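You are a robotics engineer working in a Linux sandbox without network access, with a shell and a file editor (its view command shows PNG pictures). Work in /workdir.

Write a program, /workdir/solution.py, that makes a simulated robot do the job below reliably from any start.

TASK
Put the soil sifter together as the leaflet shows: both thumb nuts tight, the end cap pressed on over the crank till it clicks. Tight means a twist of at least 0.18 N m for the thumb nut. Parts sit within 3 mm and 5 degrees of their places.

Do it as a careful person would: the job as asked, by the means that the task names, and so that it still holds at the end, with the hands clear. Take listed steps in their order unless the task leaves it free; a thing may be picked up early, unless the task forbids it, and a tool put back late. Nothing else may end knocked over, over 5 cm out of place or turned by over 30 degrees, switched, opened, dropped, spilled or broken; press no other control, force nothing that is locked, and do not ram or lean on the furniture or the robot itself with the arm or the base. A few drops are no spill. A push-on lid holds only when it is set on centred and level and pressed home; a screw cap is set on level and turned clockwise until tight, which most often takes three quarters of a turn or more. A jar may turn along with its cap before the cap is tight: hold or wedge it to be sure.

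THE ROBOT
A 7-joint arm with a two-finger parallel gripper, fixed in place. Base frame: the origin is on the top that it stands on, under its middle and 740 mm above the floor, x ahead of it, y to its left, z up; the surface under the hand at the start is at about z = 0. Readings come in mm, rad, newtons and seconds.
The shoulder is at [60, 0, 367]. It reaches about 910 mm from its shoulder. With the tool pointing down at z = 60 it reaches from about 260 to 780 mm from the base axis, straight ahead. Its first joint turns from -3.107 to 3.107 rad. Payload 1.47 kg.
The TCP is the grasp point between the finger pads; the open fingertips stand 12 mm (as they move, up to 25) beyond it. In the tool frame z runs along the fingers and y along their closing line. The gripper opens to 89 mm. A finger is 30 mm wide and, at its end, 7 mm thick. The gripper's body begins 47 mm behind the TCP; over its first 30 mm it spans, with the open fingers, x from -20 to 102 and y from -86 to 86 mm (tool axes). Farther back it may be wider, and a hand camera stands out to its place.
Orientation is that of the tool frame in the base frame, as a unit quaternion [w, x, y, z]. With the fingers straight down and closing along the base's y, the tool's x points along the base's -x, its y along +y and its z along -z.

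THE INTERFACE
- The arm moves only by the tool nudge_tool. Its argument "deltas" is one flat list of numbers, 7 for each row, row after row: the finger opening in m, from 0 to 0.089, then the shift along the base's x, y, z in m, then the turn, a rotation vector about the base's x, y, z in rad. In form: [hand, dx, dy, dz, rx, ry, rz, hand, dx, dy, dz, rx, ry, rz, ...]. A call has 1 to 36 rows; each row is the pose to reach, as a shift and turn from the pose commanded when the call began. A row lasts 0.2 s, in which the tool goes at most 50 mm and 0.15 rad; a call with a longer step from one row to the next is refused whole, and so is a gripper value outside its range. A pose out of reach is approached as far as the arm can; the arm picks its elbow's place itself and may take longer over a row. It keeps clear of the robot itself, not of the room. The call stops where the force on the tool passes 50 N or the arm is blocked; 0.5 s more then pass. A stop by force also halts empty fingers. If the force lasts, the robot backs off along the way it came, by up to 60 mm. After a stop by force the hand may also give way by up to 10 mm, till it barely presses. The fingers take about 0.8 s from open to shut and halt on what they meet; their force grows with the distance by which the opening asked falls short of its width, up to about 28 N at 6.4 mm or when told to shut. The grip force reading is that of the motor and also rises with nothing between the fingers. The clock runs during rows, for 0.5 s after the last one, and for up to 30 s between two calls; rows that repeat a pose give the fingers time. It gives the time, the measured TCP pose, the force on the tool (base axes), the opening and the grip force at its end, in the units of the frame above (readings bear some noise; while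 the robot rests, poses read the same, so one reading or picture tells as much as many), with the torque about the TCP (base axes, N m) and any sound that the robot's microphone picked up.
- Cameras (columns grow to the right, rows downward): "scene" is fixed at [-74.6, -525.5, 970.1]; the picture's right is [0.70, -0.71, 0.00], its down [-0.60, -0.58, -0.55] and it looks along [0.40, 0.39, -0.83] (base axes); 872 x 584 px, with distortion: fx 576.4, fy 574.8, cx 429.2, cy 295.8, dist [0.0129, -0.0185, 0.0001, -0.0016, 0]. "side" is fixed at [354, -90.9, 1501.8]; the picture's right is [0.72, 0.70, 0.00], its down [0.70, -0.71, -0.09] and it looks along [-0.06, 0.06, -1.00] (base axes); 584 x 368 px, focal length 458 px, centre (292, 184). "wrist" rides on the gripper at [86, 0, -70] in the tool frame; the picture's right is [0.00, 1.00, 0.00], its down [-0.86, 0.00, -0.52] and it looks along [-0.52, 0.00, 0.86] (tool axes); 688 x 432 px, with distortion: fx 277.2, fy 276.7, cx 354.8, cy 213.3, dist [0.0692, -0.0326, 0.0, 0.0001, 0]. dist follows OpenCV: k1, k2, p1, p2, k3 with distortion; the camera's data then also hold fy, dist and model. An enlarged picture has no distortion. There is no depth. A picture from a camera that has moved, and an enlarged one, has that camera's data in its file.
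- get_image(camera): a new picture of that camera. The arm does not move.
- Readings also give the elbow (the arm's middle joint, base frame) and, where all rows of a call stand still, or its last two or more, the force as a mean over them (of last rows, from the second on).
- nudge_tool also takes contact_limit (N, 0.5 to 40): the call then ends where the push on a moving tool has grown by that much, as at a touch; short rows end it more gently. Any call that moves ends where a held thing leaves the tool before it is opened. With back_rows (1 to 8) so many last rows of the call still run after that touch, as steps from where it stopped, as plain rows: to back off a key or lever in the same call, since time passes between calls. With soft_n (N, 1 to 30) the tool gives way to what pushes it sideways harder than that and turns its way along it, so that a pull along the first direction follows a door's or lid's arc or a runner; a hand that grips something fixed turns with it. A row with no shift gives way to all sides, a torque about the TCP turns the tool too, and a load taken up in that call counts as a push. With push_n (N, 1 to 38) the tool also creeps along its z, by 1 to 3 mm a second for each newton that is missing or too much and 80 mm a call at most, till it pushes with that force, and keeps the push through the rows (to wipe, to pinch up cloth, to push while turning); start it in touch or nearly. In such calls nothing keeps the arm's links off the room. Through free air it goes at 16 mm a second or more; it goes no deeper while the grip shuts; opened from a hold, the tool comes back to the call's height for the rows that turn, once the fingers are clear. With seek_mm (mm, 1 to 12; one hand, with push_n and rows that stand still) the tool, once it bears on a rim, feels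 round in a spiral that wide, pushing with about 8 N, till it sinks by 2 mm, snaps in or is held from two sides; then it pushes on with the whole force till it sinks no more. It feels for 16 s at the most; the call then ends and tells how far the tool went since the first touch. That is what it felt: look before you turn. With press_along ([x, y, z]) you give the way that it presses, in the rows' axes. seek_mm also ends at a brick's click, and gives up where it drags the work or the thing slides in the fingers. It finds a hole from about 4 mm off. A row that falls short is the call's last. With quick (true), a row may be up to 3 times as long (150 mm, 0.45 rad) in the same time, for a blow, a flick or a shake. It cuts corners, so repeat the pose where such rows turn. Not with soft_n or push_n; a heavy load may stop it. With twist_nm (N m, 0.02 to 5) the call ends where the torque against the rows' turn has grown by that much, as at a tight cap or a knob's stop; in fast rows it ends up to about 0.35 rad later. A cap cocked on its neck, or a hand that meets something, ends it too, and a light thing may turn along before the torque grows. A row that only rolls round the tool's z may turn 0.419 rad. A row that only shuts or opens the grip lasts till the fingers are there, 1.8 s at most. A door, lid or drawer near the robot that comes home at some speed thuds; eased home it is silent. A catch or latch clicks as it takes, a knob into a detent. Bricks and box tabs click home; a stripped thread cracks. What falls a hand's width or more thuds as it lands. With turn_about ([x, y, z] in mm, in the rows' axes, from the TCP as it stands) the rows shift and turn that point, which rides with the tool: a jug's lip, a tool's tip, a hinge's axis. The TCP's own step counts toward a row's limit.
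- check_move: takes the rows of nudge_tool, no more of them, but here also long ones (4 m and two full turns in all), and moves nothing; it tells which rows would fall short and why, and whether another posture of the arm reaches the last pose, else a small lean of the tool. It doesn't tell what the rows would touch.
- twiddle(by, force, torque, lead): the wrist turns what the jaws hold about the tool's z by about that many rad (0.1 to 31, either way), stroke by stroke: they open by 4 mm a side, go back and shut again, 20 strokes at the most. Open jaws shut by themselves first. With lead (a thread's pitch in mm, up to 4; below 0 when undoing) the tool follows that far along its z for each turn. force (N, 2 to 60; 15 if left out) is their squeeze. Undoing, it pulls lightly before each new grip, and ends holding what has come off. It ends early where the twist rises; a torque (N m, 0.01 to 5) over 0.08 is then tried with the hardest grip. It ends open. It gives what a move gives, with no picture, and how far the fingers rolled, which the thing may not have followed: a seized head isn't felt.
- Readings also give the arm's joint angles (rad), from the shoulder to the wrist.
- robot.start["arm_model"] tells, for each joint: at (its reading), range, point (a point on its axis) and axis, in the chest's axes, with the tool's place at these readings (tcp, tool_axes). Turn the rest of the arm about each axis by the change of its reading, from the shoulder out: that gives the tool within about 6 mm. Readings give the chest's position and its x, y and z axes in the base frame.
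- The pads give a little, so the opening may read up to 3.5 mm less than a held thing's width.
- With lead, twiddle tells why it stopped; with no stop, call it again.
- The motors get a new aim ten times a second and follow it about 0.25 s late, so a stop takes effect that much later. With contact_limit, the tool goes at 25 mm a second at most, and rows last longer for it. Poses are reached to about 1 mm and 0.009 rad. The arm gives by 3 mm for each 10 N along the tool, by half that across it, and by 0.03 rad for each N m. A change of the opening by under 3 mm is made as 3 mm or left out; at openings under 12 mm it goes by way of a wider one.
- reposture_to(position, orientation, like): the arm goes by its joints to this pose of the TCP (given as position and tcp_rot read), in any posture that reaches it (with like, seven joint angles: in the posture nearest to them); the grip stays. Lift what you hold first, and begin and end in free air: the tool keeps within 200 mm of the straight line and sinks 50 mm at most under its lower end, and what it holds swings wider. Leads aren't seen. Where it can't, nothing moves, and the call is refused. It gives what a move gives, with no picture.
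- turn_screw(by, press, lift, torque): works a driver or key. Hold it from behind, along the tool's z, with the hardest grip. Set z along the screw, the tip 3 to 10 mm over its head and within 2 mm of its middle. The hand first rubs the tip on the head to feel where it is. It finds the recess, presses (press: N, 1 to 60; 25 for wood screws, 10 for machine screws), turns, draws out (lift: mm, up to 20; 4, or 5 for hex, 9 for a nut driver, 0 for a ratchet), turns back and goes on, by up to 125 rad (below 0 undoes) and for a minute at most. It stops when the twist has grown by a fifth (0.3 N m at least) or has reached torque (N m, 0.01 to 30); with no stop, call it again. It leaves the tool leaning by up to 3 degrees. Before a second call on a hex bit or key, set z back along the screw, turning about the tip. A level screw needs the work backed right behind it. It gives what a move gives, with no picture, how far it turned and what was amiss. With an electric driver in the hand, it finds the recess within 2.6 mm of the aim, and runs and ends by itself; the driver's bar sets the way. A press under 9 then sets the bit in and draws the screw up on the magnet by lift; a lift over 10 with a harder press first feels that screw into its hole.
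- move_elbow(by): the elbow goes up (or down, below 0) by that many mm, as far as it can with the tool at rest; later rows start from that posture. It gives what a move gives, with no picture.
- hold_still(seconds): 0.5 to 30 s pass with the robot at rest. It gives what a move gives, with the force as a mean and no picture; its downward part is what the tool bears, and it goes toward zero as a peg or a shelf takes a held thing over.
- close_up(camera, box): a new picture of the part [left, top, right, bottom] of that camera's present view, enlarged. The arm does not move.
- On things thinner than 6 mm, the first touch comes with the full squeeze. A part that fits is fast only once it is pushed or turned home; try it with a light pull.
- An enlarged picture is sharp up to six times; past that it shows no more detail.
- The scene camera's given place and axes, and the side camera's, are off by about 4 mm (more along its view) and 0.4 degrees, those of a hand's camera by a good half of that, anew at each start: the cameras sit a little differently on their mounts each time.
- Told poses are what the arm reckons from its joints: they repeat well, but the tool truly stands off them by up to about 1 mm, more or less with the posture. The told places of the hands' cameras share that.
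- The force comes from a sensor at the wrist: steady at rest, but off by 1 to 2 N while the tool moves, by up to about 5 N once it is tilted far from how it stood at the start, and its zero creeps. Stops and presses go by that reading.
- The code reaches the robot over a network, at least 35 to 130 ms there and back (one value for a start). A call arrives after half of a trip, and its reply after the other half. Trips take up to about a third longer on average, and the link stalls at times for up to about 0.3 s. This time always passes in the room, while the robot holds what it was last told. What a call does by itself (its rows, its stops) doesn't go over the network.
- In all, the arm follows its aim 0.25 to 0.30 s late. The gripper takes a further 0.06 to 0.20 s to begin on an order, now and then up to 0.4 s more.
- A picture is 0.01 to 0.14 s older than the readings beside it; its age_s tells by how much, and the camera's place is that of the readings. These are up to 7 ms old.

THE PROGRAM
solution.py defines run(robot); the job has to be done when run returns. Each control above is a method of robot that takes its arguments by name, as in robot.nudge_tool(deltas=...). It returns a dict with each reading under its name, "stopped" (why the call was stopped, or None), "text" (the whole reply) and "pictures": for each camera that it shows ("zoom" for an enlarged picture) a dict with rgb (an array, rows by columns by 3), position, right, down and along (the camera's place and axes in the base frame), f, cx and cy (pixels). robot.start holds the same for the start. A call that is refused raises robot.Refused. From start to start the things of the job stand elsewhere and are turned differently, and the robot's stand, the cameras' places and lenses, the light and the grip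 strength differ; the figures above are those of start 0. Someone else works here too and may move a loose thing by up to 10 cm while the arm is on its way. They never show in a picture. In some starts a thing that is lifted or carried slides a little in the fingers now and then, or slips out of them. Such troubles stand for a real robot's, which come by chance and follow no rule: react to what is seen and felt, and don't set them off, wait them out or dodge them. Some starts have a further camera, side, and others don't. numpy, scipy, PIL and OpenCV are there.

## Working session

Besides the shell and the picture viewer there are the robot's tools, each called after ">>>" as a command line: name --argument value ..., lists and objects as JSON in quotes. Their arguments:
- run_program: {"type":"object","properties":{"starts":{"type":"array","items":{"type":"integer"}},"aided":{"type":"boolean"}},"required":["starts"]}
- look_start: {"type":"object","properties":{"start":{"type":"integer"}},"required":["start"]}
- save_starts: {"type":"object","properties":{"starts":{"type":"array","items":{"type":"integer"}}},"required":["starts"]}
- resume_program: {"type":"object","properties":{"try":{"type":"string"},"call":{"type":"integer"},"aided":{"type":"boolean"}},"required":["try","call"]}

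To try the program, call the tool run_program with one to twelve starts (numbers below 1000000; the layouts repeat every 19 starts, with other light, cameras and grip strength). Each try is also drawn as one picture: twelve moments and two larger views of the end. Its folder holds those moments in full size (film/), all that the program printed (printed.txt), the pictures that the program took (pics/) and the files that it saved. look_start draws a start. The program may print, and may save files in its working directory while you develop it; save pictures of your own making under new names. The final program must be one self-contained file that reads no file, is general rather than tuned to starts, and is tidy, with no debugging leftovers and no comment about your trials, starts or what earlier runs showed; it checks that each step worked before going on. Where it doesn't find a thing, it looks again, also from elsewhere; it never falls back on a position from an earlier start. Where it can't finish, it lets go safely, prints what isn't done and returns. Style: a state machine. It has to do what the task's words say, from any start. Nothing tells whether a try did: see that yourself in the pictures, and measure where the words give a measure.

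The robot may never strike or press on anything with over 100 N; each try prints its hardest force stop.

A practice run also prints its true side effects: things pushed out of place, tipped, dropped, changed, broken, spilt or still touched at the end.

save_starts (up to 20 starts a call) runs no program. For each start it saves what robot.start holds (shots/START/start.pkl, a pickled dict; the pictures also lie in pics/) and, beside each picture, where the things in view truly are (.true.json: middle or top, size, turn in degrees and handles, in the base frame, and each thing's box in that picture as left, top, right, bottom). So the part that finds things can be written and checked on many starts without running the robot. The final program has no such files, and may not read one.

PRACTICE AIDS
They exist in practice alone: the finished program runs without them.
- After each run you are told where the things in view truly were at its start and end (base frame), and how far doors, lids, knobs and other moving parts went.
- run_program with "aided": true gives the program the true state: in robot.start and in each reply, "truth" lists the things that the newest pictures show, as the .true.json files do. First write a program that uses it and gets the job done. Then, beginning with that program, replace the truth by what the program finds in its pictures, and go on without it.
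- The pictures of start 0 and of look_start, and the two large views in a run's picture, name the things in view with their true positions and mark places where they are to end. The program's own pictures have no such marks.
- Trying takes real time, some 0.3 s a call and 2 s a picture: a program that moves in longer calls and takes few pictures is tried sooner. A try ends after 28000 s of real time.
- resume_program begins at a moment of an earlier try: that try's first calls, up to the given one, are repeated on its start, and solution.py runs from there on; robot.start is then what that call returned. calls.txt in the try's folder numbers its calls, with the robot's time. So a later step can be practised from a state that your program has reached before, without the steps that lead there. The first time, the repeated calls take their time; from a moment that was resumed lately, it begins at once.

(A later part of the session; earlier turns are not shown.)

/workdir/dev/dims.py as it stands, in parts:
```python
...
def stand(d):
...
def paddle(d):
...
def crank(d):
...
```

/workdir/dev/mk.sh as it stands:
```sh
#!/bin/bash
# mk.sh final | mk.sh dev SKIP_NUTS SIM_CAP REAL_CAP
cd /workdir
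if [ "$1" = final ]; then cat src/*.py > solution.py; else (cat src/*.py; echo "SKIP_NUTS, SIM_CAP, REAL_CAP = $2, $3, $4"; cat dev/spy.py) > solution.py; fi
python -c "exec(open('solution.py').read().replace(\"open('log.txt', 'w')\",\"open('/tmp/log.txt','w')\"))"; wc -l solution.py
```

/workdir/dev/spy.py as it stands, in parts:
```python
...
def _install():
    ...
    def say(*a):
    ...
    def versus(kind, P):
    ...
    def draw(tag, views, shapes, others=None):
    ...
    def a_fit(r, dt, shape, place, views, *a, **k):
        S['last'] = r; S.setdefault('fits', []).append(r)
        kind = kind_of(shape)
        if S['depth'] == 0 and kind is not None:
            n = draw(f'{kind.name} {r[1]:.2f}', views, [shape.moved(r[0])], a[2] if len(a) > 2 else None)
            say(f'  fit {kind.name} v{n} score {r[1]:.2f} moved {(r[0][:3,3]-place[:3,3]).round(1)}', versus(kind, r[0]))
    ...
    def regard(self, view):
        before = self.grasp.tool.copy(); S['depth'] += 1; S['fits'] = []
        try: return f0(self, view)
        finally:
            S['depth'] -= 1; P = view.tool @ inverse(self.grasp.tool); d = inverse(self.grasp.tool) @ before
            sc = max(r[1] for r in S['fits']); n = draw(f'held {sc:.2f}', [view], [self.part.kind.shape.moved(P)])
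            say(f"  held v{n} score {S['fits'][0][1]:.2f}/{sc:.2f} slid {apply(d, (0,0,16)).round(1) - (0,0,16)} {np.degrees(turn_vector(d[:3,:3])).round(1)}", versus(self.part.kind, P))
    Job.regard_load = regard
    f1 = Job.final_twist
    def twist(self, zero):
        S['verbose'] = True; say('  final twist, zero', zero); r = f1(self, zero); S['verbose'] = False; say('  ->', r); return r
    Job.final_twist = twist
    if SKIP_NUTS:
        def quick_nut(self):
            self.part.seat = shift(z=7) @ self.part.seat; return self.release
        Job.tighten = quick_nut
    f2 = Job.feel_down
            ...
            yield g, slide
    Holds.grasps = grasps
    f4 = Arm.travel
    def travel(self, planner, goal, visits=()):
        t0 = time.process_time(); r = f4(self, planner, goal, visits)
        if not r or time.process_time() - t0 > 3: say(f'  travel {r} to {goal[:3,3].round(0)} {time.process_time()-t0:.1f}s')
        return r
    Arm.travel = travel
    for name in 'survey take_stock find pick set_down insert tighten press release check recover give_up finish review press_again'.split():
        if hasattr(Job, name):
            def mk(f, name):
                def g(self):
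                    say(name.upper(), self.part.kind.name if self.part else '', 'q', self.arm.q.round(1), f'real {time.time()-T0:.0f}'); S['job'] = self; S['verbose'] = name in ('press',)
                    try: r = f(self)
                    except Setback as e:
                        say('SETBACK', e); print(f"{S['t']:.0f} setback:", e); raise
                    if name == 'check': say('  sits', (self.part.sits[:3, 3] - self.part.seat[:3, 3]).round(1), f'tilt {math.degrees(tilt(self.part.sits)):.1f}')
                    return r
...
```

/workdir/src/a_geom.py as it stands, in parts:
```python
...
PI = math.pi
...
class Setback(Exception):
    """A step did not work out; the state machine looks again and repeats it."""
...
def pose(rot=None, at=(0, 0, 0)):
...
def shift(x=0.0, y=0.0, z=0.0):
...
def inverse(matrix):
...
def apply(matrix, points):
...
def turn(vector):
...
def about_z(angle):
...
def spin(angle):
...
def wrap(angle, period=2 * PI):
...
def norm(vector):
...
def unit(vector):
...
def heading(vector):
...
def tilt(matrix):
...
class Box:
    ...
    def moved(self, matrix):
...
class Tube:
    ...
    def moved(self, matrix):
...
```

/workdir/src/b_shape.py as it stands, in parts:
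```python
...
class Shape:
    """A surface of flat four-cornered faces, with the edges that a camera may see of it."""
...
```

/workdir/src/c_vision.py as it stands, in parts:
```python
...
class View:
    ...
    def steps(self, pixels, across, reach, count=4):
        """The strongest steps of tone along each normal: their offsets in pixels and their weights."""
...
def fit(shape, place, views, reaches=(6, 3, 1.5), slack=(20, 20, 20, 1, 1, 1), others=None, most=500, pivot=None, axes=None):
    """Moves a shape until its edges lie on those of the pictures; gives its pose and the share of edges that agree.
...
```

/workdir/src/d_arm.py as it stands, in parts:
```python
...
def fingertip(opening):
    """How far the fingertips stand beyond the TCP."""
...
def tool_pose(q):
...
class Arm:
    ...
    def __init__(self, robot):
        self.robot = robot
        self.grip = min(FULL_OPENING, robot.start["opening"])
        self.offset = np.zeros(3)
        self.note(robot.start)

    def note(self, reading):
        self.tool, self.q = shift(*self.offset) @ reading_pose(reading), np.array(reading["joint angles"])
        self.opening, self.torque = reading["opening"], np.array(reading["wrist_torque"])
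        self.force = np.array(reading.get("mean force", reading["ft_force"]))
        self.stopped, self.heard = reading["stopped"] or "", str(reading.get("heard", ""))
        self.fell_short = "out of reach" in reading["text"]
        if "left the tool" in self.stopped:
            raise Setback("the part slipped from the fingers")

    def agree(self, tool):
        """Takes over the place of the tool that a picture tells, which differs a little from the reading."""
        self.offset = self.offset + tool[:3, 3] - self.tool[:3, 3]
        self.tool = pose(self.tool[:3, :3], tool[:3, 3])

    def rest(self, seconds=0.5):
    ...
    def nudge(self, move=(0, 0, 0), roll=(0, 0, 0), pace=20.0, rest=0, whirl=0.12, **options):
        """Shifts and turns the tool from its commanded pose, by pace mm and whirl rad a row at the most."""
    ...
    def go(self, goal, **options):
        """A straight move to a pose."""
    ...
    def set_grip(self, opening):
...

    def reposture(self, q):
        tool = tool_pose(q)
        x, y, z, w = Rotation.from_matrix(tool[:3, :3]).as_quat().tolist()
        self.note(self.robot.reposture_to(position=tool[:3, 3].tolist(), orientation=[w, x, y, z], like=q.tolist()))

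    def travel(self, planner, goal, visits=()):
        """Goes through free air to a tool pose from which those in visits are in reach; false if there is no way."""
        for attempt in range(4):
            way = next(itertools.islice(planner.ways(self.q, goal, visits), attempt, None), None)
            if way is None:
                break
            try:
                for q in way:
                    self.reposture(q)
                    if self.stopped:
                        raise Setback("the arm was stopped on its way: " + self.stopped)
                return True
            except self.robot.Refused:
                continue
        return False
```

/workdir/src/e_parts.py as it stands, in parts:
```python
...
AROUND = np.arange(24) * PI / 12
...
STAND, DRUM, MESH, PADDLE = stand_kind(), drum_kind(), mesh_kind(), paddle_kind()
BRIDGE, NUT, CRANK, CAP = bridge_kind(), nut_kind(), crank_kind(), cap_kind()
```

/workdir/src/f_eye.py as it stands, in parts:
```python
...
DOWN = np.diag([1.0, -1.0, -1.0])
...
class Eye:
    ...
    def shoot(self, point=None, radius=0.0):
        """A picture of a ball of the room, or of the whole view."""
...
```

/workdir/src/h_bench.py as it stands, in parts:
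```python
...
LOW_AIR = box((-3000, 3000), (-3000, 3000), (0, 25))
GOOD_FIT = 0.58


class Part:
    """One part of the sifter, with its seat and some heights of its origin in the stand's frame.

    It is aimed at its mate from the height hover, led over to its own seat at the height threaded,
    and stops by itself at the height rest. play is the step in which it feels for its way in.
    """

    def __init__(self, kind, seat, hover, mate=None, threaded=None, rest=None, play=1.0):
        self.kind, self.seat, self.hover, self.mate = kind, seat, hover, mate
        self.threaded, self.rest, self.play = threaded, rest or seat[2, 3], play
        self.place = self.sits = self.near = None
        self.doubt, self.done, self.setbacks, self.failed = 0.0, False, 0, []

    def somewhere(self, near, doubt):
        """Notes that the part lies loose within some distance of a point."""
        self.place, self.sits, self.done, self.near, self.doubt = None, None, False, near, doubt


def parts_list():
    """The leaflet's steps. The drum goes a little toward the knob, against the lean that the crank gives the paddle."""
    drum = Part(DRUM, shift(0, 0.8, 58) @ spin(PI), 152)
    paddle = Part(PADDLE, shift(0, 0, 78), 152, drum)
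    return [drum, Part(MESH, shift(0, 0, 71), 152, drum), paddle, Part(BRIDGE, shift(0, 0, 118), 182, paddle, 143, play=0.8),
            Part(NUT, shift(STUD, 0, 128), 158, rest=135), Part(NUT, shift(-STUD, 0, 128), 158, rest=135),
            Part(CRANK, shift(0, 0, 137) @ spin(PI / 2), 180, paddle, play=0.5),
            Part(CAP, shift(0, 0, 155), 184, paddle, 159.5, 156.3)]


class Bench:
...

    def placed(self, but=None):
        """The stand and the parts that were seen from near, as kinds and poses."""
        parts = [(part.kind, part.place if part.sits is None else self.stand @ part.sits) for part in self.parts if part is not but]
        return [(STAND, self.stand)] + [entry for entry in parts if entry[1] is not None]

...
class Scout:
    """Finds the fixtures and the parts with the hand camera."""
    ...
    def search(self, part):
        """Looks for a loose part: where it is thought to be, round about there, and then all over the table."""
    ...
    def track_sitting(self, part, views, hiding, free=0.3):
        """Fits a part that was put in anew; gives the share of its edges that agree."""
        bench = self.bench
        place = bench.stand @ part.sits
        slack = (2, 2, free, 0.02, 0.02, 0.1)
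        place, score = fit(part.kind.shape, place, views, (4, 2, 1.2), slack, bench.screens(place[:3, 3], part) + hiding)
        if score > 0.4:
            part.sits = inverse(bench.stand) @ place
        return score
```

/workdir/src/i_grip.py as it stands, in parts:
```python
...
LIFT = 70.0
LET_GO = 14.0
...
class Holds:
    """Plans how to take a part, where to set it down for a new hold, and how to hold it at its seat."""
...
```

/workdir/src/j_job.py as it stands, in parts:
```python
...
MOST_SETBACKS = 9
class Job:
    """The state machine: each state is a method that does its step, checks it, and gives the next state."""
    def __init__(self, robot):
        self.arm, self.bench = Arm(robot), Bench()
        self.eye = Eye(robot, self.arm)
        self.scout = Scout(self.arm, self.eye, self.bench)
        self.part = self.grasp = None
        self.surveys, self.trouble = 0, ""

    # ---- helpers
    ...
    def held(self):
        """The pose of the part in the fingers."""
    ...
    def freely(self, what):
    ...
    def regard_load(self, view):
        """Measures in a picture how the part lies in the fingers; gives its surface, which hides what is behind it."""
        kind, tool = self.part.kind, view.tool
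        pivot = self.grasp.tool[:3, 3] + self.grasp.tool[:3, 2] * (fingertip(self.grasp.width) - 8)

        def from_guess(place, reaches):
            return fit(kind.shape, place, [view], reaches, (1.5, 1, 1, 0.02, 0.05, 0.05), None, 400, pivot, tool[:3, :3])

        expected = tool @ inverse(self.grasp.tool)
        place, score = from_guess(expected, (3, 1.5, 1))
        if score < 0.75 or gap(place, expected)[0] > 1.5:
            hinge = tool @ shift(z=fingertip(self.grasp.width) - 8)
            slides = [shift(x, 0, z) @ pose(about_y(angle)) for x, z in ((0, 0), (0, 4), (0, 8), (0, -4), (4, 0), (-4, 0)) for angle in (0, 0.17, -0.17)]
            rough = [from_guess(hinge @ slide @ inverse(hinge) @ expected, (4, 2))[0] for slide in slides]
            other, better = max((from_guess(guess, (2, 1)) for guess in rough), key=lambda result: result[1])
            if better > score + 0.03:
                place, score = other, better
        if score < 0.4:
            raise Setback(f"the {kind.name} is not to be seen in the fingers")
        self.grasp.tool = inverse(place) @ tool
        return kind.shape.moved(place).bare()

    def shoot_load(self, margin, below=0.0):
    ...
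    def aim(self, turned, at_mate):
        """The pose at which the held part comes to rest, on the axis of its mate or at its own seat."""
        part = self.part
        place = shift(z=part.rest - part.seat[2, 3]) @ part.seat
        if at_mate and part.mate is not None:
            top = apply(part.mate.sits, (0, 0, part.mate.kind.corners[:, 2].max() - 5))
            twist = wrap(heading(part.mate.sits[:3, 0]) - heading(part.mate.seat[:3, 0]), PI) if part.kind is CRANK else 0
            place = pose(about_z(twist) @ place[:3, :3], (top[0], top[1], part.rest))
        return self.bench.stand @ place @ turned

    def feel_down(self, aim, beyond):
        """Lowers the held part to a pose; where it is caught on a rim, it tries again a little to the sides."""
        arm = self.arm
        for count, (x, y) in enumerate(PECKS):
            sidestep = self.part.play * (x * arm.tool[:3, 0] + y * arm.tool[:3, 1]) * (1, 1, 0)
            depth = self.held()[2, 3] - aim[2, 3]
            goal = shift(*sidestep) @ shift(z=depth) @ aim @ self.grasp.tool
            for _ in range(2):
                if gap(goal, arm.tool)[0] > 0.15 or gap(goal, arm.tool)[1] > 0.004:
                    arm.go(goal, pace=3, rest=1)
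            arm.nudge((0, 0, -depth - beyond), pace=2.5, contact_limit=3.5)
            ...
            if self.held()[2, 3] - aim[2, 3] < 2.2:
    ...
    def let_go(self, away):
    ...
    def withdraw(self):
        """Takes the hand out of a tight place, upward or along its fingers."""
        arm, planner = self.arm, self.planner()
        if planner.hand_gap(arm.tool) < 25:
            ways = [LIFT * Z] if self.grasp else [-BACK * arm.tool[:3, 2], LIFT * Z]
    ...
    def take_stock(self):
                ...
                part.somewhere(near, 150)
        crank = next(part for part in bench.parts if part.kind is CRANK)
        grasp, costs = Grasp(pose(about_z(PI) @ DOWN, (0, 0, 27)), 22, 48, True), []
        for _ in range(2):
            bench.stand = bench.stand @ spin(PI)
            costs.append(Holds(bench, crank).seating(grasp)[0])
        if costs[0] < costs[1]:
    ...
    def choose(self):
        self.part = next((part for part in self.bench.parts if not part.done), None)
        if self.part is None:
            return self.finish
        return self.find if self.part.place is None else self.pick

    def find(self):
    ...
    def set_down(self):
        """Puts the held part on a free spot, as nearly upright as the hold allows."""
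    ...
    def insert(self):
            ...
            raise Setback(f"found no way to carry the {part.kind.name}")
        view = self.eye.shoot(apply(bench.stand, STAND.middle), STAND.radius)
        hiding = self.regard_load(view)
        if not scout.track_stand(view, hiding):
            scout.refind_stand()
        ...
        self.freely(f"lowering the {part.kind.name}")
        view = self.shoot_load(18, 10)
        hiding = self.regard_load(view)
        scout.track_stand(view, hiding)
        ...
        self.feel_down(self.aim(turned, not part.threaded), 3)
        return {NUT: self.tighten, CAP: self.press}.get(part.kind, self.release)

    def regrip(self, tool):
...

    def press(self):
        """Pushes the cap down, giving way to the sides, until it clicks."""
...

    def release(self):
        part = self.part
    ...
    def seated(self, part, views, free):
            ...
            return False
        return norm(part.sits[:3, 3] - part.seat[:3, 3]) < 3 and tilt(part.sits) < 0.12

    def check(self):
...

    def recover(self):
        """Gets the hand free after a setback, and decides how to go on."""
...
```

View /tmp/m.png

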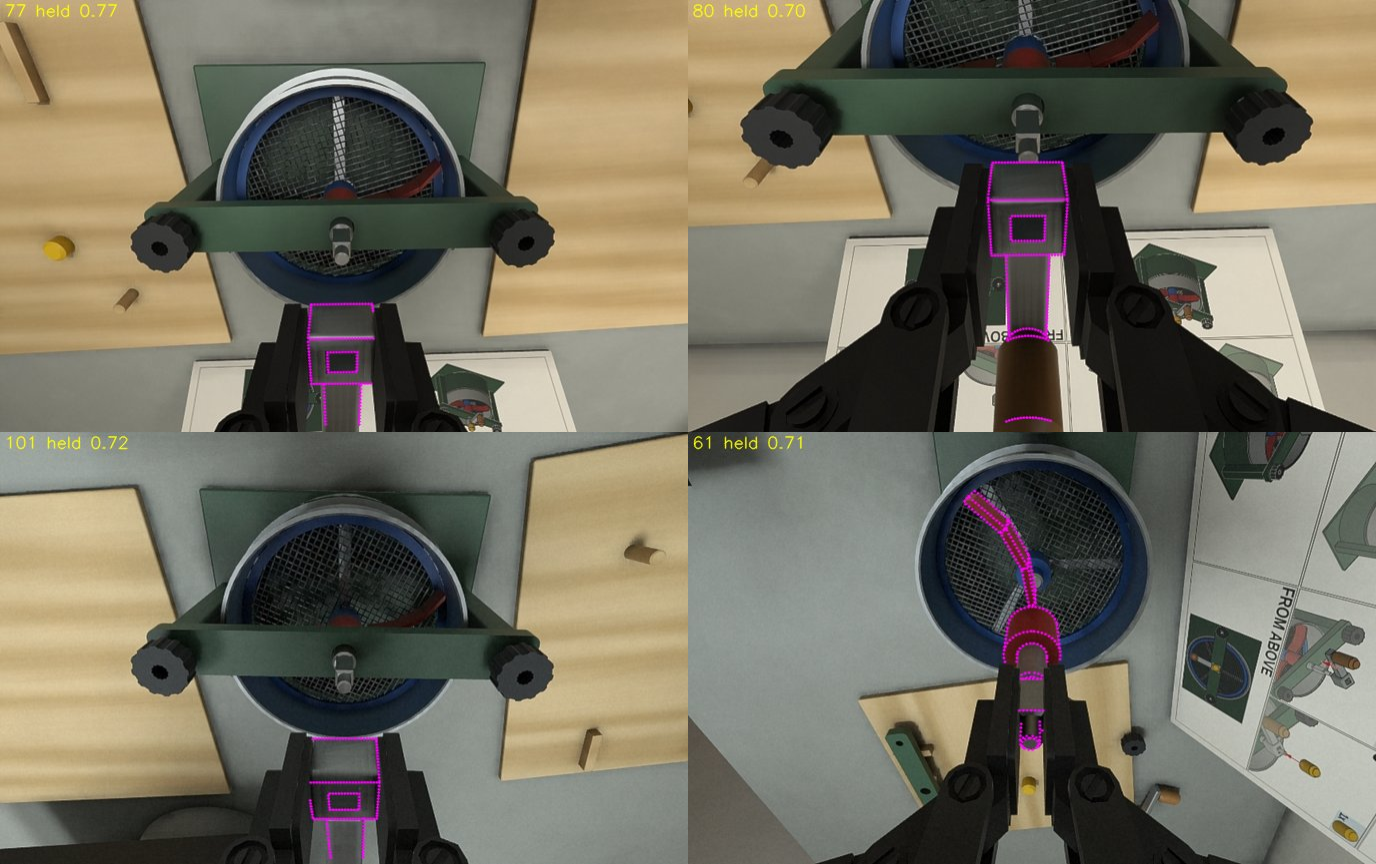

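```bash
cd /workdir; cat > dev/stat1.py <<'E'
import re,glob,sys,numpy as np
rows={}
for f in sorted(glob.glob(f'/workdir/runs/{sys.argv[1]}_start*/log.txt')):
    state=''; n=0
    for l in open(f):
        m=re.match(r'\[.*?\] ([A-Z_]+) ([a-z ]*?) q',l)
        if m: state=m.group(1)+' '+m.group(2); n={}
        m=re.search(r'(fit|held) ?([a-z ]*?) ?v\d+ score ([\d.]+).*err \[(.*?)\]',l)
        if m and state:
            k=m.group(2) or 'held'; n[k]=n.get(k,0)+1
            e=np.array([float(x) for x in m.group(4).split()])
            rows.setdefault((state,k,min(n[k],3)),[]).append((float(m.group(3)),np.hypot(e[0],e[1]),abs(e[2])))
for k,v in sorted(rows.items()):
    if k[0].startswith(('INSERT','CHECK','STRAI')):
        v=np.array(v); print(k,len(v),'score %.2f..%.2f'%(v[:,0].min(),np.median(v[:,0])),'xy med %.1f max %.1f'%(np.median(v[:,1]),v[:,1].max()),'z max %.1f'%v[:,2].max())
E
python dev/stat1.py 019
```

```text
('CHECK bridge', 'bridge', 1) 10 score 0.70..0.86 xy med 0.7 max 1.7 z max 0.4
('CHECK bridge', 'stand', 1) 10 score 0.67..0.74 xy med 1.1 max 1.6 z max 0.6
('CHECK crank', 'crank', 1) 6 score 0.42..0.52 xy med 2.5 max 5.3 z max 2.5
('CHECK crank', 'stand', 1) 6 score 0.74..0.78 xy med 1.3 max 2.2 z max 0.8
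('CHECK drum', 'drum', 1) 10 score 0.61..0.75 xy med 1.1 max 2.2 z max 1.0
('CHECK drum', 'stand', 1) 10 score 0.68..0.77 xy med 1.0 max 1.7 z max 1.0
('CHECK end cap', 'end cap', 1) 3 score 0.81..0.88 xy med 1.3 max 1.7 z max 1.7
('CHECK end cap', 'stand', 1) 3 score 0.76..0.81 xy med 1.7 max 2.5 z max 0.8
('CHECK mesh', 'mesh', 1) 10 score 0.74..0.80 xy med 0.9 max 1.7 z max 1.1
('CHECK mesh', 'stand', 1) 10 score 0.69..0.73 xy med 1.1 max 1.6 z max 1.2
('CHECK paddle', 'paddle', 1) 10 score 0.64..0.69 xy med 1.1 max 1.9 z max 1.2
('CHECK paddle', 'stand', 1) 10 score 0.64..0.75 xy med 1.2 max 1.9 z max 1.3
('CHECK thumb nut', 'stand', 1) 13 score 0.64..0.72 xy med 1.0 max 2.7 z max 1.6
('CHECK thumb nut', 'thumb nut', 1) 13 score 0.77..0.87 xy med 0.8 max 1.9 z max 1.8
('INSERT bridge', 'held', 1) 10 score 0.66..0.75 xy med 1.0 max 1.4 z max 1.3
('INSERT bridge', 'held', 2) 10 score 0.67..0.80 xy med 1.0 max 1.4 z max 0.6
('INSERT bridge', 'held', 3) 1 score 0.88..0.88 xy med 0.8 max 0.8 z max 0.4
('INSERT bridge', 'paddle', 1) 10 score 0.00..0.00 xy med 1.1 max 2.5 z max 0.9
('INSERT bridge', 'paddle', 2) 10 score 0.00..0.00 xy med 1.1 max 2.0 z max 0.9
('INSERT bridge', 'stand', 1) 10 score 0.67..0.74 xy med 1.2 max 2.1 z max 1.0
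('INSERT bridge', 'stand', 2) 10 score 0.60..0.74 xy med 1.1 max 1.8 z max 0.9
('INSERT crank', 'held', 1) 6 score 0.67..0.69 xy med 1.3 max 1.9 z max 4.0
('INSERT crank', 'held', 2) 6 score 0.55..0.68 xy med 1.2 max 2.9 z max 0.4
('INSERT crank', 'paddle', 1) 6 score 0.65..0.69 xy med 1.0 max 1.4 z max 0.9
('INSERT crank', 'paddle', 2) 6 score 0.63..0.65 xy med 1.3 max 1.5 z max 1.3
('INSERT crank', 'stand', 1) 6 score 0.69..0.72 xy med 1.5 max 2.1 z max 1.0
('INSERT crank', 'stand', 2) 6 score 0.62..0.69 xy med 1.5 max 2.0 z max 1.5
('INSERT drum', 'held', 1) 10 score 0.35..0.71 xy med 0.9 max 2.2 z max 0.5
('INSERT drum', 'held', 2) 10 score 0.70..0.73 xy med 1.2 max 1.9 z max 0.4
('INSERT drum', 'stand', 1) 10 score 0.66..0.76 xy med 0.9 max 2.4 z max 1.1
('INSERT drum', 'stand', 2) 10 score 0.64..0.77 xy med 0.9 max 1.8 z max 1.2
('INSERT end cap', 'held', 1) 13 score 0.72..0.78 xy med 0.8 max 1.3 z max 1.5
('INSERT end cap', 'held', 2) 13 score 0.83..0.88 xy med 0.7 max 1.6 z max 0.8
('INSERT end cap', 'held', 3) 22 score 0.85..0.92 xy med 1.1 max 1.6 z max 1.2
('INSERT end cap', 'paddle', 1) 13 score 0.34..0.55 xy med 2.8 max 6.9 z max 1.9
('INSERT end cap', 'paddle', 2) 13 score 0.35..0.45 xy med 3.4 max 7.2 z max 1.9
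('INSERT end cap', 'stand', 1) 13 score 0.63..0.76 xy med 1.4 max 2.5 z max 1.1
('INSERT end cap', 'stand', 2) 13 score 0.00..0.35 xy med 2.0 max 4.5 z max 0.1
('INSERT mesh', 'drum', 1) 10 score 0.53..0.58 xy med 1.0 max 2.4 z max 1.2
('INSERT mesh', 'drum', 2) 10 score 0.51..0.55 xy med 1.1 max 2.1 z max 1.0
('INSERT mesh', 'held', 1) 10 score 0.76..0.82 xy med 0.9 max 1.5 z max 1.1
('INSERT mesh', 'held', 2) 10 score 0.76..0.83 xy med 1.1 max 1.9 z max 1.1
('INSERT mesh', 'held', 3) 1 score 0.84..0.84 xy med 0.4 max 0.4 z max 1.0
('INSERT mesh', 'stand', 1) 10 score 0.59..0.64 xy med 1.2 max 1.6 z max 1.1
('INSERT mesh', 'stand', 2) 10 score 0.50..0.64 xy med 1.1 max 1.7 z max 1.3
('INSERT paddle', 'drum', 1) 10 score 0.65..0.72 xy med 1.3 max 1.9 z max 0.8
('INSERT paddle', 'drum', 2) 10 score 0.64..0.72 xy med 1.4 max 1.8 z max 1.3
('INSERT paddle', 'held', 1) 10 score 0.51..0.67 xy med 1.2 max 2.3 z max 2.4
('INSERT paddle', 'held', 2) 10 score 0.60..0.69 xy med 1.5 max 2.2 z max 2.4
('INSERT paddle', 'held', 3) 4 score 0.59..0.63 xy med 1.7 max 2.5 z max 2.2
('INSERT paddle', 'stand', 1) 10 score 0.68..0.78 xy med 1.1 max 2.0 z max 1.2
('INSERT paddle', 'stand', 2) 10 score 0.66..0.73 xy med 1.3 max 2.9 z max 1.2
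('INSERT thumb nut', 'held', 1) 14 score 0.64..0.71 xy med 0.7 max 1.9 z max 2.3
('INSERT thumb nut', 'held', 2) 14 score 0.75..0.83 xy med 0.6 max 1.5 z max 1.3
('INSERT thumb nut', 'held', 3) 4 score 0.74..0.79 xy med 1.3 max 1.7 z max 1.0
('INSERT thumb nut', 'stand', 1) 14 score 0.60..0.72 xy med 1.2 max 2.5 z max 1.4
('INSERT thumb nut', 'stand', 2) 14 score 0.55..0.68 xy med 1.3 max 2.2 z max 0.6
```

```bash
cd /workdir; python - <<'E'
import re
def sub(f,a,b):
    s=open(f).read(); assert s.count(a)==1,(f,a,s.count(a)); open(f,'w').write(s.replace(a,b))
# --- arm
f='src/d_arm.py'
sub(f,'''        self.offset = np.zeros(3)
        self.note(robot.start)''','''        self.offset, self.heard = np.zeros(3), ""
        self.note(robot.start)''')
sub(f,'''        self.stopped, self.heard = reading["stopped"] or "", str(reading.get("heard", ""))
''','''        self.stopped, self.heard = reading["stopped"] or "", self.heard + str(reading.get("heard", ""))
''')
sub(f,'''    def reposture(self, q):
        tool = tool_pose(q)
        x, y, z, w = Rotation.from_matrix(tool[:3, :3]).as_quat().tolist()
        self.note(self.robot.reposture_to(position=tool[:3, 3].tolist(), orientation=[w, x, y, z], like=q.tolist()))
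''','''    def reposture(self, q, halvings=3):
        """Moves the joints to a posture, in shorter steps if the robot refuses a long one."""
        tool = tool_pose(q)
        x, y, z, w = Rotation.from_matrix(tool[:3, :3]).as_quat().tolist()
        try:
            self.note(self.robot.reposture_to(position=tool[:3, 3].tolist(), orientation=[w, x, y, z], like=q.tolist()))
        except self.robot.Refused:
            if not halvings:
                raise
            self.reposture((self.q + q) / 2, halvings - 1)
            self.reposture(q, halvings - 1)
        if self.stopped:
            raise Setback("the arm was stopped on its way: " + self.stopped)
''')
sub(f,'''                    self.reposture(q)
                    if self.stopped:
                        raise Setback("the arm was stopped on its way: " + self.stopped)
''','''                    self.reposture(q)
''')
# --- bench
f='src/h_bench.py'
sub(f,'''    It is aimed at its mate from the height hover, led over to its own seat at the height threaded,
    and stops by itself at the height rest. play is the step in which it feels for its way in.
    """

    def __init__(self, kind, seat, hover, mate=None, threaded=None, rest=None, play=1.0):
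        self.kind, self.seat, self.hover, self.mate = kind, seat, hover, mate
        self.threaded, self.rest, self.play = threaded, rest or seat[2, 3], play
''','''    It is aimed at its mate from the height hover, led over to its own seat at the height threaded,
    and stops by itself at the height rest. play is the step in which it feels for its way in. It is
    let go bias mm toward the knob, against the lean that the crank's weight gives the shaft.
    """

    def __init__(self, kind, seat, hover, mate=None, threaded=None, rest=None, play=1.0, bias=0.0):
        self.kind, self.seat, self.hover, self.mate = kind, seat, hover, mate
        self.threaded, self.rest, self.play, self.bias = threaded, rest or seat[2, 3], play, bias
''')
sub(f,'''    """The leaflet's steps. The drum goes a little toward the knob, against the lean that the crank gives the paddle."""
    drum = Part(DRUM, shift(0, 0.8, 58) @ spin(PI), 152)''','''    """The leaflet's steps. The stand's x runs along the bridge, and its y points to the crank's knob."""
    drum = Part(DRUM, shift(0, 0, 58) @ spin(PI), 152, bias=0.8)''')
sub(f,'''            Part(CRANK, shift(0, 0, 137) @ spin(PI / 2), 180, paddle, play=0.5),''','''            Part(CRANK, shift(0, 0, 137) @ spin(PI / 2), 180, paddle, 141, play=0.5, bias=-1.3),''')
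sub(f,'''        """Fits a part that was put in anew; gives the share of its edges that agree."""
        bench = self.bench
        place = bench.stand @ part.sits
        slack = (2, 2, free, 0.02, 0.02, 0.1)
        place, score = fit(part.kind.shape, place, views, (4, 2, 1.2), slack, bench.screens(place[:3, 3], part) + hiding)
        if score > 0.4:
            part.sits = inverse(bench.stand) @ place
        return score''','''        """Fits a part that was put in anew; gives the share of its edges that agree. The shaft may lean under the crank."""
        bench, best = self.bench, (0.0, 0.0, None)
        screens = bench.screens(apply(bench.stand, part.sits[:3, 3]), part) + hiding
        leaning = part.kind in (PADDLE, CRANK, CAP) and bench.part(CRANK).sits is not None
        for lean in (0, 0.035, 0.07, 0.11, -0.035) if leaning else (0,):
            guess = bench.stand @ shift(z=BEARING) @ pose(turn(-lean * X)) @ shift(z=-BEARING) @ part.sits
            place, score = fit(part.kind.shape, guess, views, (4, 2, 1.2), (2, 2, free, 0.02, 0.02, 0.1), screens)
            best = max(best, (score - abs(lean) / 4, score, place), key=lambda result: result[0])
        if best[1] > 0.4:
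            part.sits = inverse(bench.stand) @ best[2]
        return best[1]''')
sub(f,'''    def placed(self, but=None):''','''    def part(self, kind):
        return next(part for part in self.parts if part.kind is kind)

    def placed(self, but=None):''')
sub(f,'GOOD_FIT = 0.58\n','GOOD_FIT = 0.58\nBEARING = 123.0\n')
# --- job
f='src/j_job.py'
sub(f,'''        self.surveys, self.trouble = 0, ""
''','''        self.surveys = self.setbacks = self.pushes = 0
        self.clicked, self.trouble = False, ""
''')
sub(f,'''            return fit(kind.shape, place, [view], reaches, (1.5, 1, 1, 0.02, 0.05, 0.05), None, 400, pivot, tool[:3, :3])
''','''            return fit(kind.shape, place, [view], reaches, (0.5, 1, 1.5, 0.02, 0.05, 0.05), None, 400, pivot, tool[:3, :3])

        def merit(result):
            slid = inverse(hinge) @ result[0] @ inverse(expected) @ hinge
            return result[1] - min(0.2, 0.03 * abs(slid[0, 3]) + 0.006 * abs(slid[2, 3]) + 0.5 * tilt(slid))
''')
sub(f,'''        expected = tool @ inverse(self.grasp.tool)
        place, score''','''        place, score''')
sub(f,'''        kind, tool = self.part.kind, view.tool
        pivot = self.grasp.tool[:3, 3] + self.grasp.tool[:3, 2] * (fingertip(self.grasp.width) - 8)
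''','''        kind, tool = self.part.kind, view.tool
        expected, hinge = tool @ inverse(self.grasp.tool), tool @ shift(z=fingertip(self.grasp.width) - 8)
        pivot = apply(inverse(expected), hinge[:3, 3])
''')
sub(f,'''            hinge = tool @ shift(z=fingertip(self.grasp.width) - 8)
            slides''','''            slides''')
sub(f,'''            other, better = max((from_guess(guess, (2, 1)) for guess in rough), key=lambda result: result[1])
            if better > score + 0.03:
                place, score = other, better
''','''            other = max((from_guess(guess, (2, 1)) for guess in rough), key=merit)
            if merit(other) > merit((place, score)) + 0.02:
                place, score = other
''')
sub(f,'''        place = shift(z=part.rest - part.seat[2, 3]) @ part.seat
''','''        place = shift(0, part.bias, part.rest - part.seat[2, 3]) @ part.seat
''')
sub(f,'''        crank = next(part for part in bench.parts if part.kind is CRANK)
''','')
sub(f,'Holds(bench, crank).seating','Holds(bench, bench.part(CRANK)).seating')
sub(f,'''        if self.part is None:
            return self.finish
''','''        if self.part is None:
            self.part = self.bench.part(CAP)
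            return self.straighten if self.clicked else self.press
''')
sub(f,'''        view = self.eye.shoot(apply(bench.stand, STAND.middle), STAND.radius)
        hiding = self.regard_load(view)
''','''        hiding = self.regard_load(self.shoot_load(10))
        view = self.eye.shoot(apply(bench.stand, STAND.middle), STAND.radius)
''')
sub(f,'''        view = self.shoot_load(18, 10)
''','''        view, arm.heard = self.shoot_load(45 if part.kind is CAP else 18, 10), ""
''')
sub(f,'''        return {NUT: self.tighten, CAP: self.press}.get(part.kind, self.release)
''','''        self.clicked = part.kind is CAP and arm.clicked()
        return self.tighten if part.kind is NUT else self.release
''')
s=open(f).read()
a=s.index('    def press(self):'); b=s.index('    def release(self):')
s=s[:a]+s[b:]
a=s.index('    def recover(self):')
s=s[:a]+'''    def over_cap(self, sides, opening):
        """Brings the fingertips over the cap, with the tool's x at one of some headings; gives the tool pose that touches its top."""
        arm, top = self.arm, apply(self.bench.stand @ self.part.sits, (0, 0, 16))
        arm.set_grip(opening)
        for side in sorted(sides, key=lambda side: abs(wrap(side - heading(arm.tool[:3, 0])))):
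            tool = pose(about_z(side) @ DOWN, top + fingertip(opening) * Z)
            if arm.travel(self.bench.planner(opening), shift(z=35) @ tool, [shift(z=-12) @ tool]):
                return tool
        raise Setback("found no way to the cap")

    def press(self):
        """Pushes the cap down with the shut fingertips, giving way to the sides, until it clicks."""
        arm = self.arm
        tool = self.over_cap(heading(arm.tool[:3, 0]) + AROUND[::6], 0)
        arm.go(shift(z=4) @ tool, contact_limit=4, rest=2)
        zero, way, arm.heard = arm.force, np.zeros(3), ""
        while way[2] > -36 and (arm.force - zero)[2] < 45 and not (arm.clicked() or arm.stopped and way.any()):
            step = 0.15 * (arm.force - zero) * (1, 1, 0) - 1.3 * Z
            arm.nudge(step, rest=2)
            way += step
        self.clicked = arm.clicked()
        arm.nudge(-way if not arm.stopped else 8 * Z, pace=4)
        arm.nudge((0, 0, 60))
        if not self.clicked:
            if self.part.setbacks % 2:
                self.part.somewhere(self.part.near, 15)
            raise Setback("the cap does not click")
        return self.check

    def straighten(self):
        """Where the shaft leans, pushes it upright by the cap; it pivots in the bridge, and shifts the drum in its seat."""
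        arm, bench, drum, cap = self.arm, self.bench, self.bench.part(DRUM), self.part
        view = self.eye.shoot(apply(bench.stand, STAND.middle + 40 * Z), STAND.radius)
        self.scout.track_sitting(drum, [view], Shape())
        low, high = drum.sits[:3, 3], cap.sits[:3, 3]
        wanted = np.array([-low[0], (high[1] - low[1] + 0.4) / 2.25, 0])
        if self.pushes == 3 or (wanted[1] < 0.7 and norm(low[:2]) < 2.2):
            return self.finish
        self.pushes += 1
        way = -bench.stand[:3, :3] @ unit(wanted)
        tool = self.over_cap(heading(way) + np.array([PI / 2, -PI / 2]), 34)
        arm.go(shift(z=-10) @ tool, pace=8, contact_limit=4)
        self.freely("reaching for the cap")
        push = way * (7 + 1.25 * norm(wanted) + 1.6 * (1 + unit(wanted)[1]))
        arm.nudge(push, pace=1, rest=1, contact_limit=6)
        arm.nudge(-0.6 * push, pace=3)
        arm.nudge((0, 0, 70))
        return self.check

    def recover(self):
        """Gets the hand free after a setback, and decides how to go on."""
        arm, part = self.arm, self.part
        self.setbacks += 1
        if part is None:
            return self.survey if self.surveys < 3 else self.give_up
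        part.setbacks += 1
        if self.grasp is not None and (arm.opening < self.grasp.width - 5 or "left the tool" in arm.stopped):
            part.somewhere(apply(self.held(), part.kind.middle) * (1, 1, 0) + 20 * Z, 100)
            self.grasp = None
        if part.setbacks > MOST_SETBACKS or self.setbacks > 3 * MOST_SETBACKS:
            return self.give_up
        self.withdraw()
        if self.grasp is None:
            return self.choose
        return self.insert if self.grasp.direct and part.setbacks % 2 else self.set_down

    def give_up(self):
        """Puts down what is held, and takes the hand away."""
        if self.part is not None:
            self.withdraw()
        if self.grasp is not None:
            try:
                self.set_down()
            except Setback:
                if self.grasp is not None:
                    self.arm.nudge((0, 0, -self.arm.tool[2, 3]), contact_limit=4)
                    self.let_go(LIFT * Z)
        return self.report

    def report(self):
        left = [part.kind.name for part in self.bench.parts if not part.done] or ["the last look" if self.clicked else "the cap's click"]
        print(f"Not done: {', '.join(left)} ({self.trouble}).")
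        return None

    def finish(self):
        self.arm.nudge((0, 0, 40))
        print("The sifter is put together: both nuts are tight and the cap has clicked on.")
        return None


def run(robot):
    job = Job(robot)
    state = job.survey
    while state is not None:
        try:
            state = state()
        except (Setback, robot.Refused, ValueError, IndexError) as setback:
            job.trouble = str(setback)
            state = job.report if state == job.give_up else job.recover
'''
open(f,'w').write(s)
sub(f,'''        arm, planner = self.arm, self.planner()
        if planner.hand_gap''','''        arm = self.arm
        if self.grasp is None:
            arm.set_grip(max(arm.grip, arm.opening + LET_GO))
        planner = self.planner()
        if planner.hand_gap''')
sub('src/d_arm.py','''    def agree(self, tool):''','''    def clicked(self):
        return "snap" in self.heard or "click" in self.heard

    def agree(self, tool):''')
# spy
f='dev/spy.py'
sub(f,"finish review press_again","finish straighten")
sub(f,'''                    except Setback as e:
''','''                    except (ValueError, IndexError):
                        traceback.print_exc(file=out); print('EXC', traceback.format_exc()[-300:]); raise
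                    except Setback as e:
''')
sub(f,'''                    if name == 'check':''','''                    if name in ('straighten', 'check') and self.part.kind in (CAP, CRANK):
                        if name == 'check': self.eye.shoot(apply(self.bench.stand, STAND.middle + 40 * Z), STAND.radius)
                        say('  TRUTH', [(t['name'].split()[-1], t['centre'], t['tilt']) for t in S['truth'] if NAMES.get(t['name']) in (STAND, DRUM, PADDLE, CRANK, CAP, BRIDGE)], 'drum', self.bench.parts[0].sits[:2, 3].round(1))
                    if name == 'check':''')
sub(f,'''        if S['depth'] == 0 and kind is not None:''','''        if S['depth'] == 0 and kind is not None:''')
sub(f,'''    f1 = Job.final_twist''','''    f5 = Scout.track_sitting
    def sitting(self, part, views, hiding, free=0.3):
        S['depth'] += 1; before = part.sits
        try: sc = f5(self, part, views, hiding, free)
        finally: S['depth'] -= 1
        P = self.bench.stand @ part.sits; n = draw(f'{part.kind.name} {sc:.2f}', views, [part.kind.shape.moved(P)], self.bench.screens(P[:3, 3], part) + hiding)
        say(f'  fit {part.kind.name} v{n} score {sc:.2f} moved {(part.sits[:3,3]-before[:3,3]).round(1)}', versus(part.kind, P)); return sc
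    Scout.track_sitting = sitting
    f1 = Job.final_twist''')
E
grep -n "def withdraw" -A12 src/j_job.py; dev/mk.sh dev False 1700 3300
```

```text
99:    def withdraw(self):
100-        """Takes the hand out of a tight place, upward or along its fingers."""
101-        arm = self.arm
102-        if self.grasp is None:
103-            arm.set_grip(max(arm.grip, arm.opening + LET_GO))
104-        planner = self.planner()
105-        if planner.hand_gap(arm.tool) < 25:
106-            ways = [LIFT * Z] if self.grasp else [-BACK * arm.tool[:3, 2], LIFT * Z]
107-            away = max(ways, key=lambda way: min(planner.hand_gap(shift(*share * way) @ arm.tool) for share in (0.3, 0.6, 1)))
108-            arm.nudge(away, pace=5, contact_limit=12)
109-
110-    # ---- states
111-
2161 solution.py
```

```bash
cd /workdir; python - <<'E'
def sub(f,a,b):
    s=open(f).read(); assert s.count(a)==1,(f,a,s.count(a)); open(f,'w').write(s.replace(a,b))
sub('src/j_job.py','''        return norm(part.sits[:3, 3] - part.seat[:3, 3]) < 3 and tilt(part.sits) < 0.12
''','''        lean = 0.12 if part.kind in (CRANK, CAP) else 0
        return norm(part.sits[:3, 3] - part.seat[:3, 3]) < 3 + lean * (part.seat[2, 3] - BEARING) and tilt(part.sits) < 0.09 + lean
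''')
E
dev/mk.sh dev False 1700 3300; python -m pyflakes solution.py 2>/dev/null | head
```

```text
2162 solution.py
```

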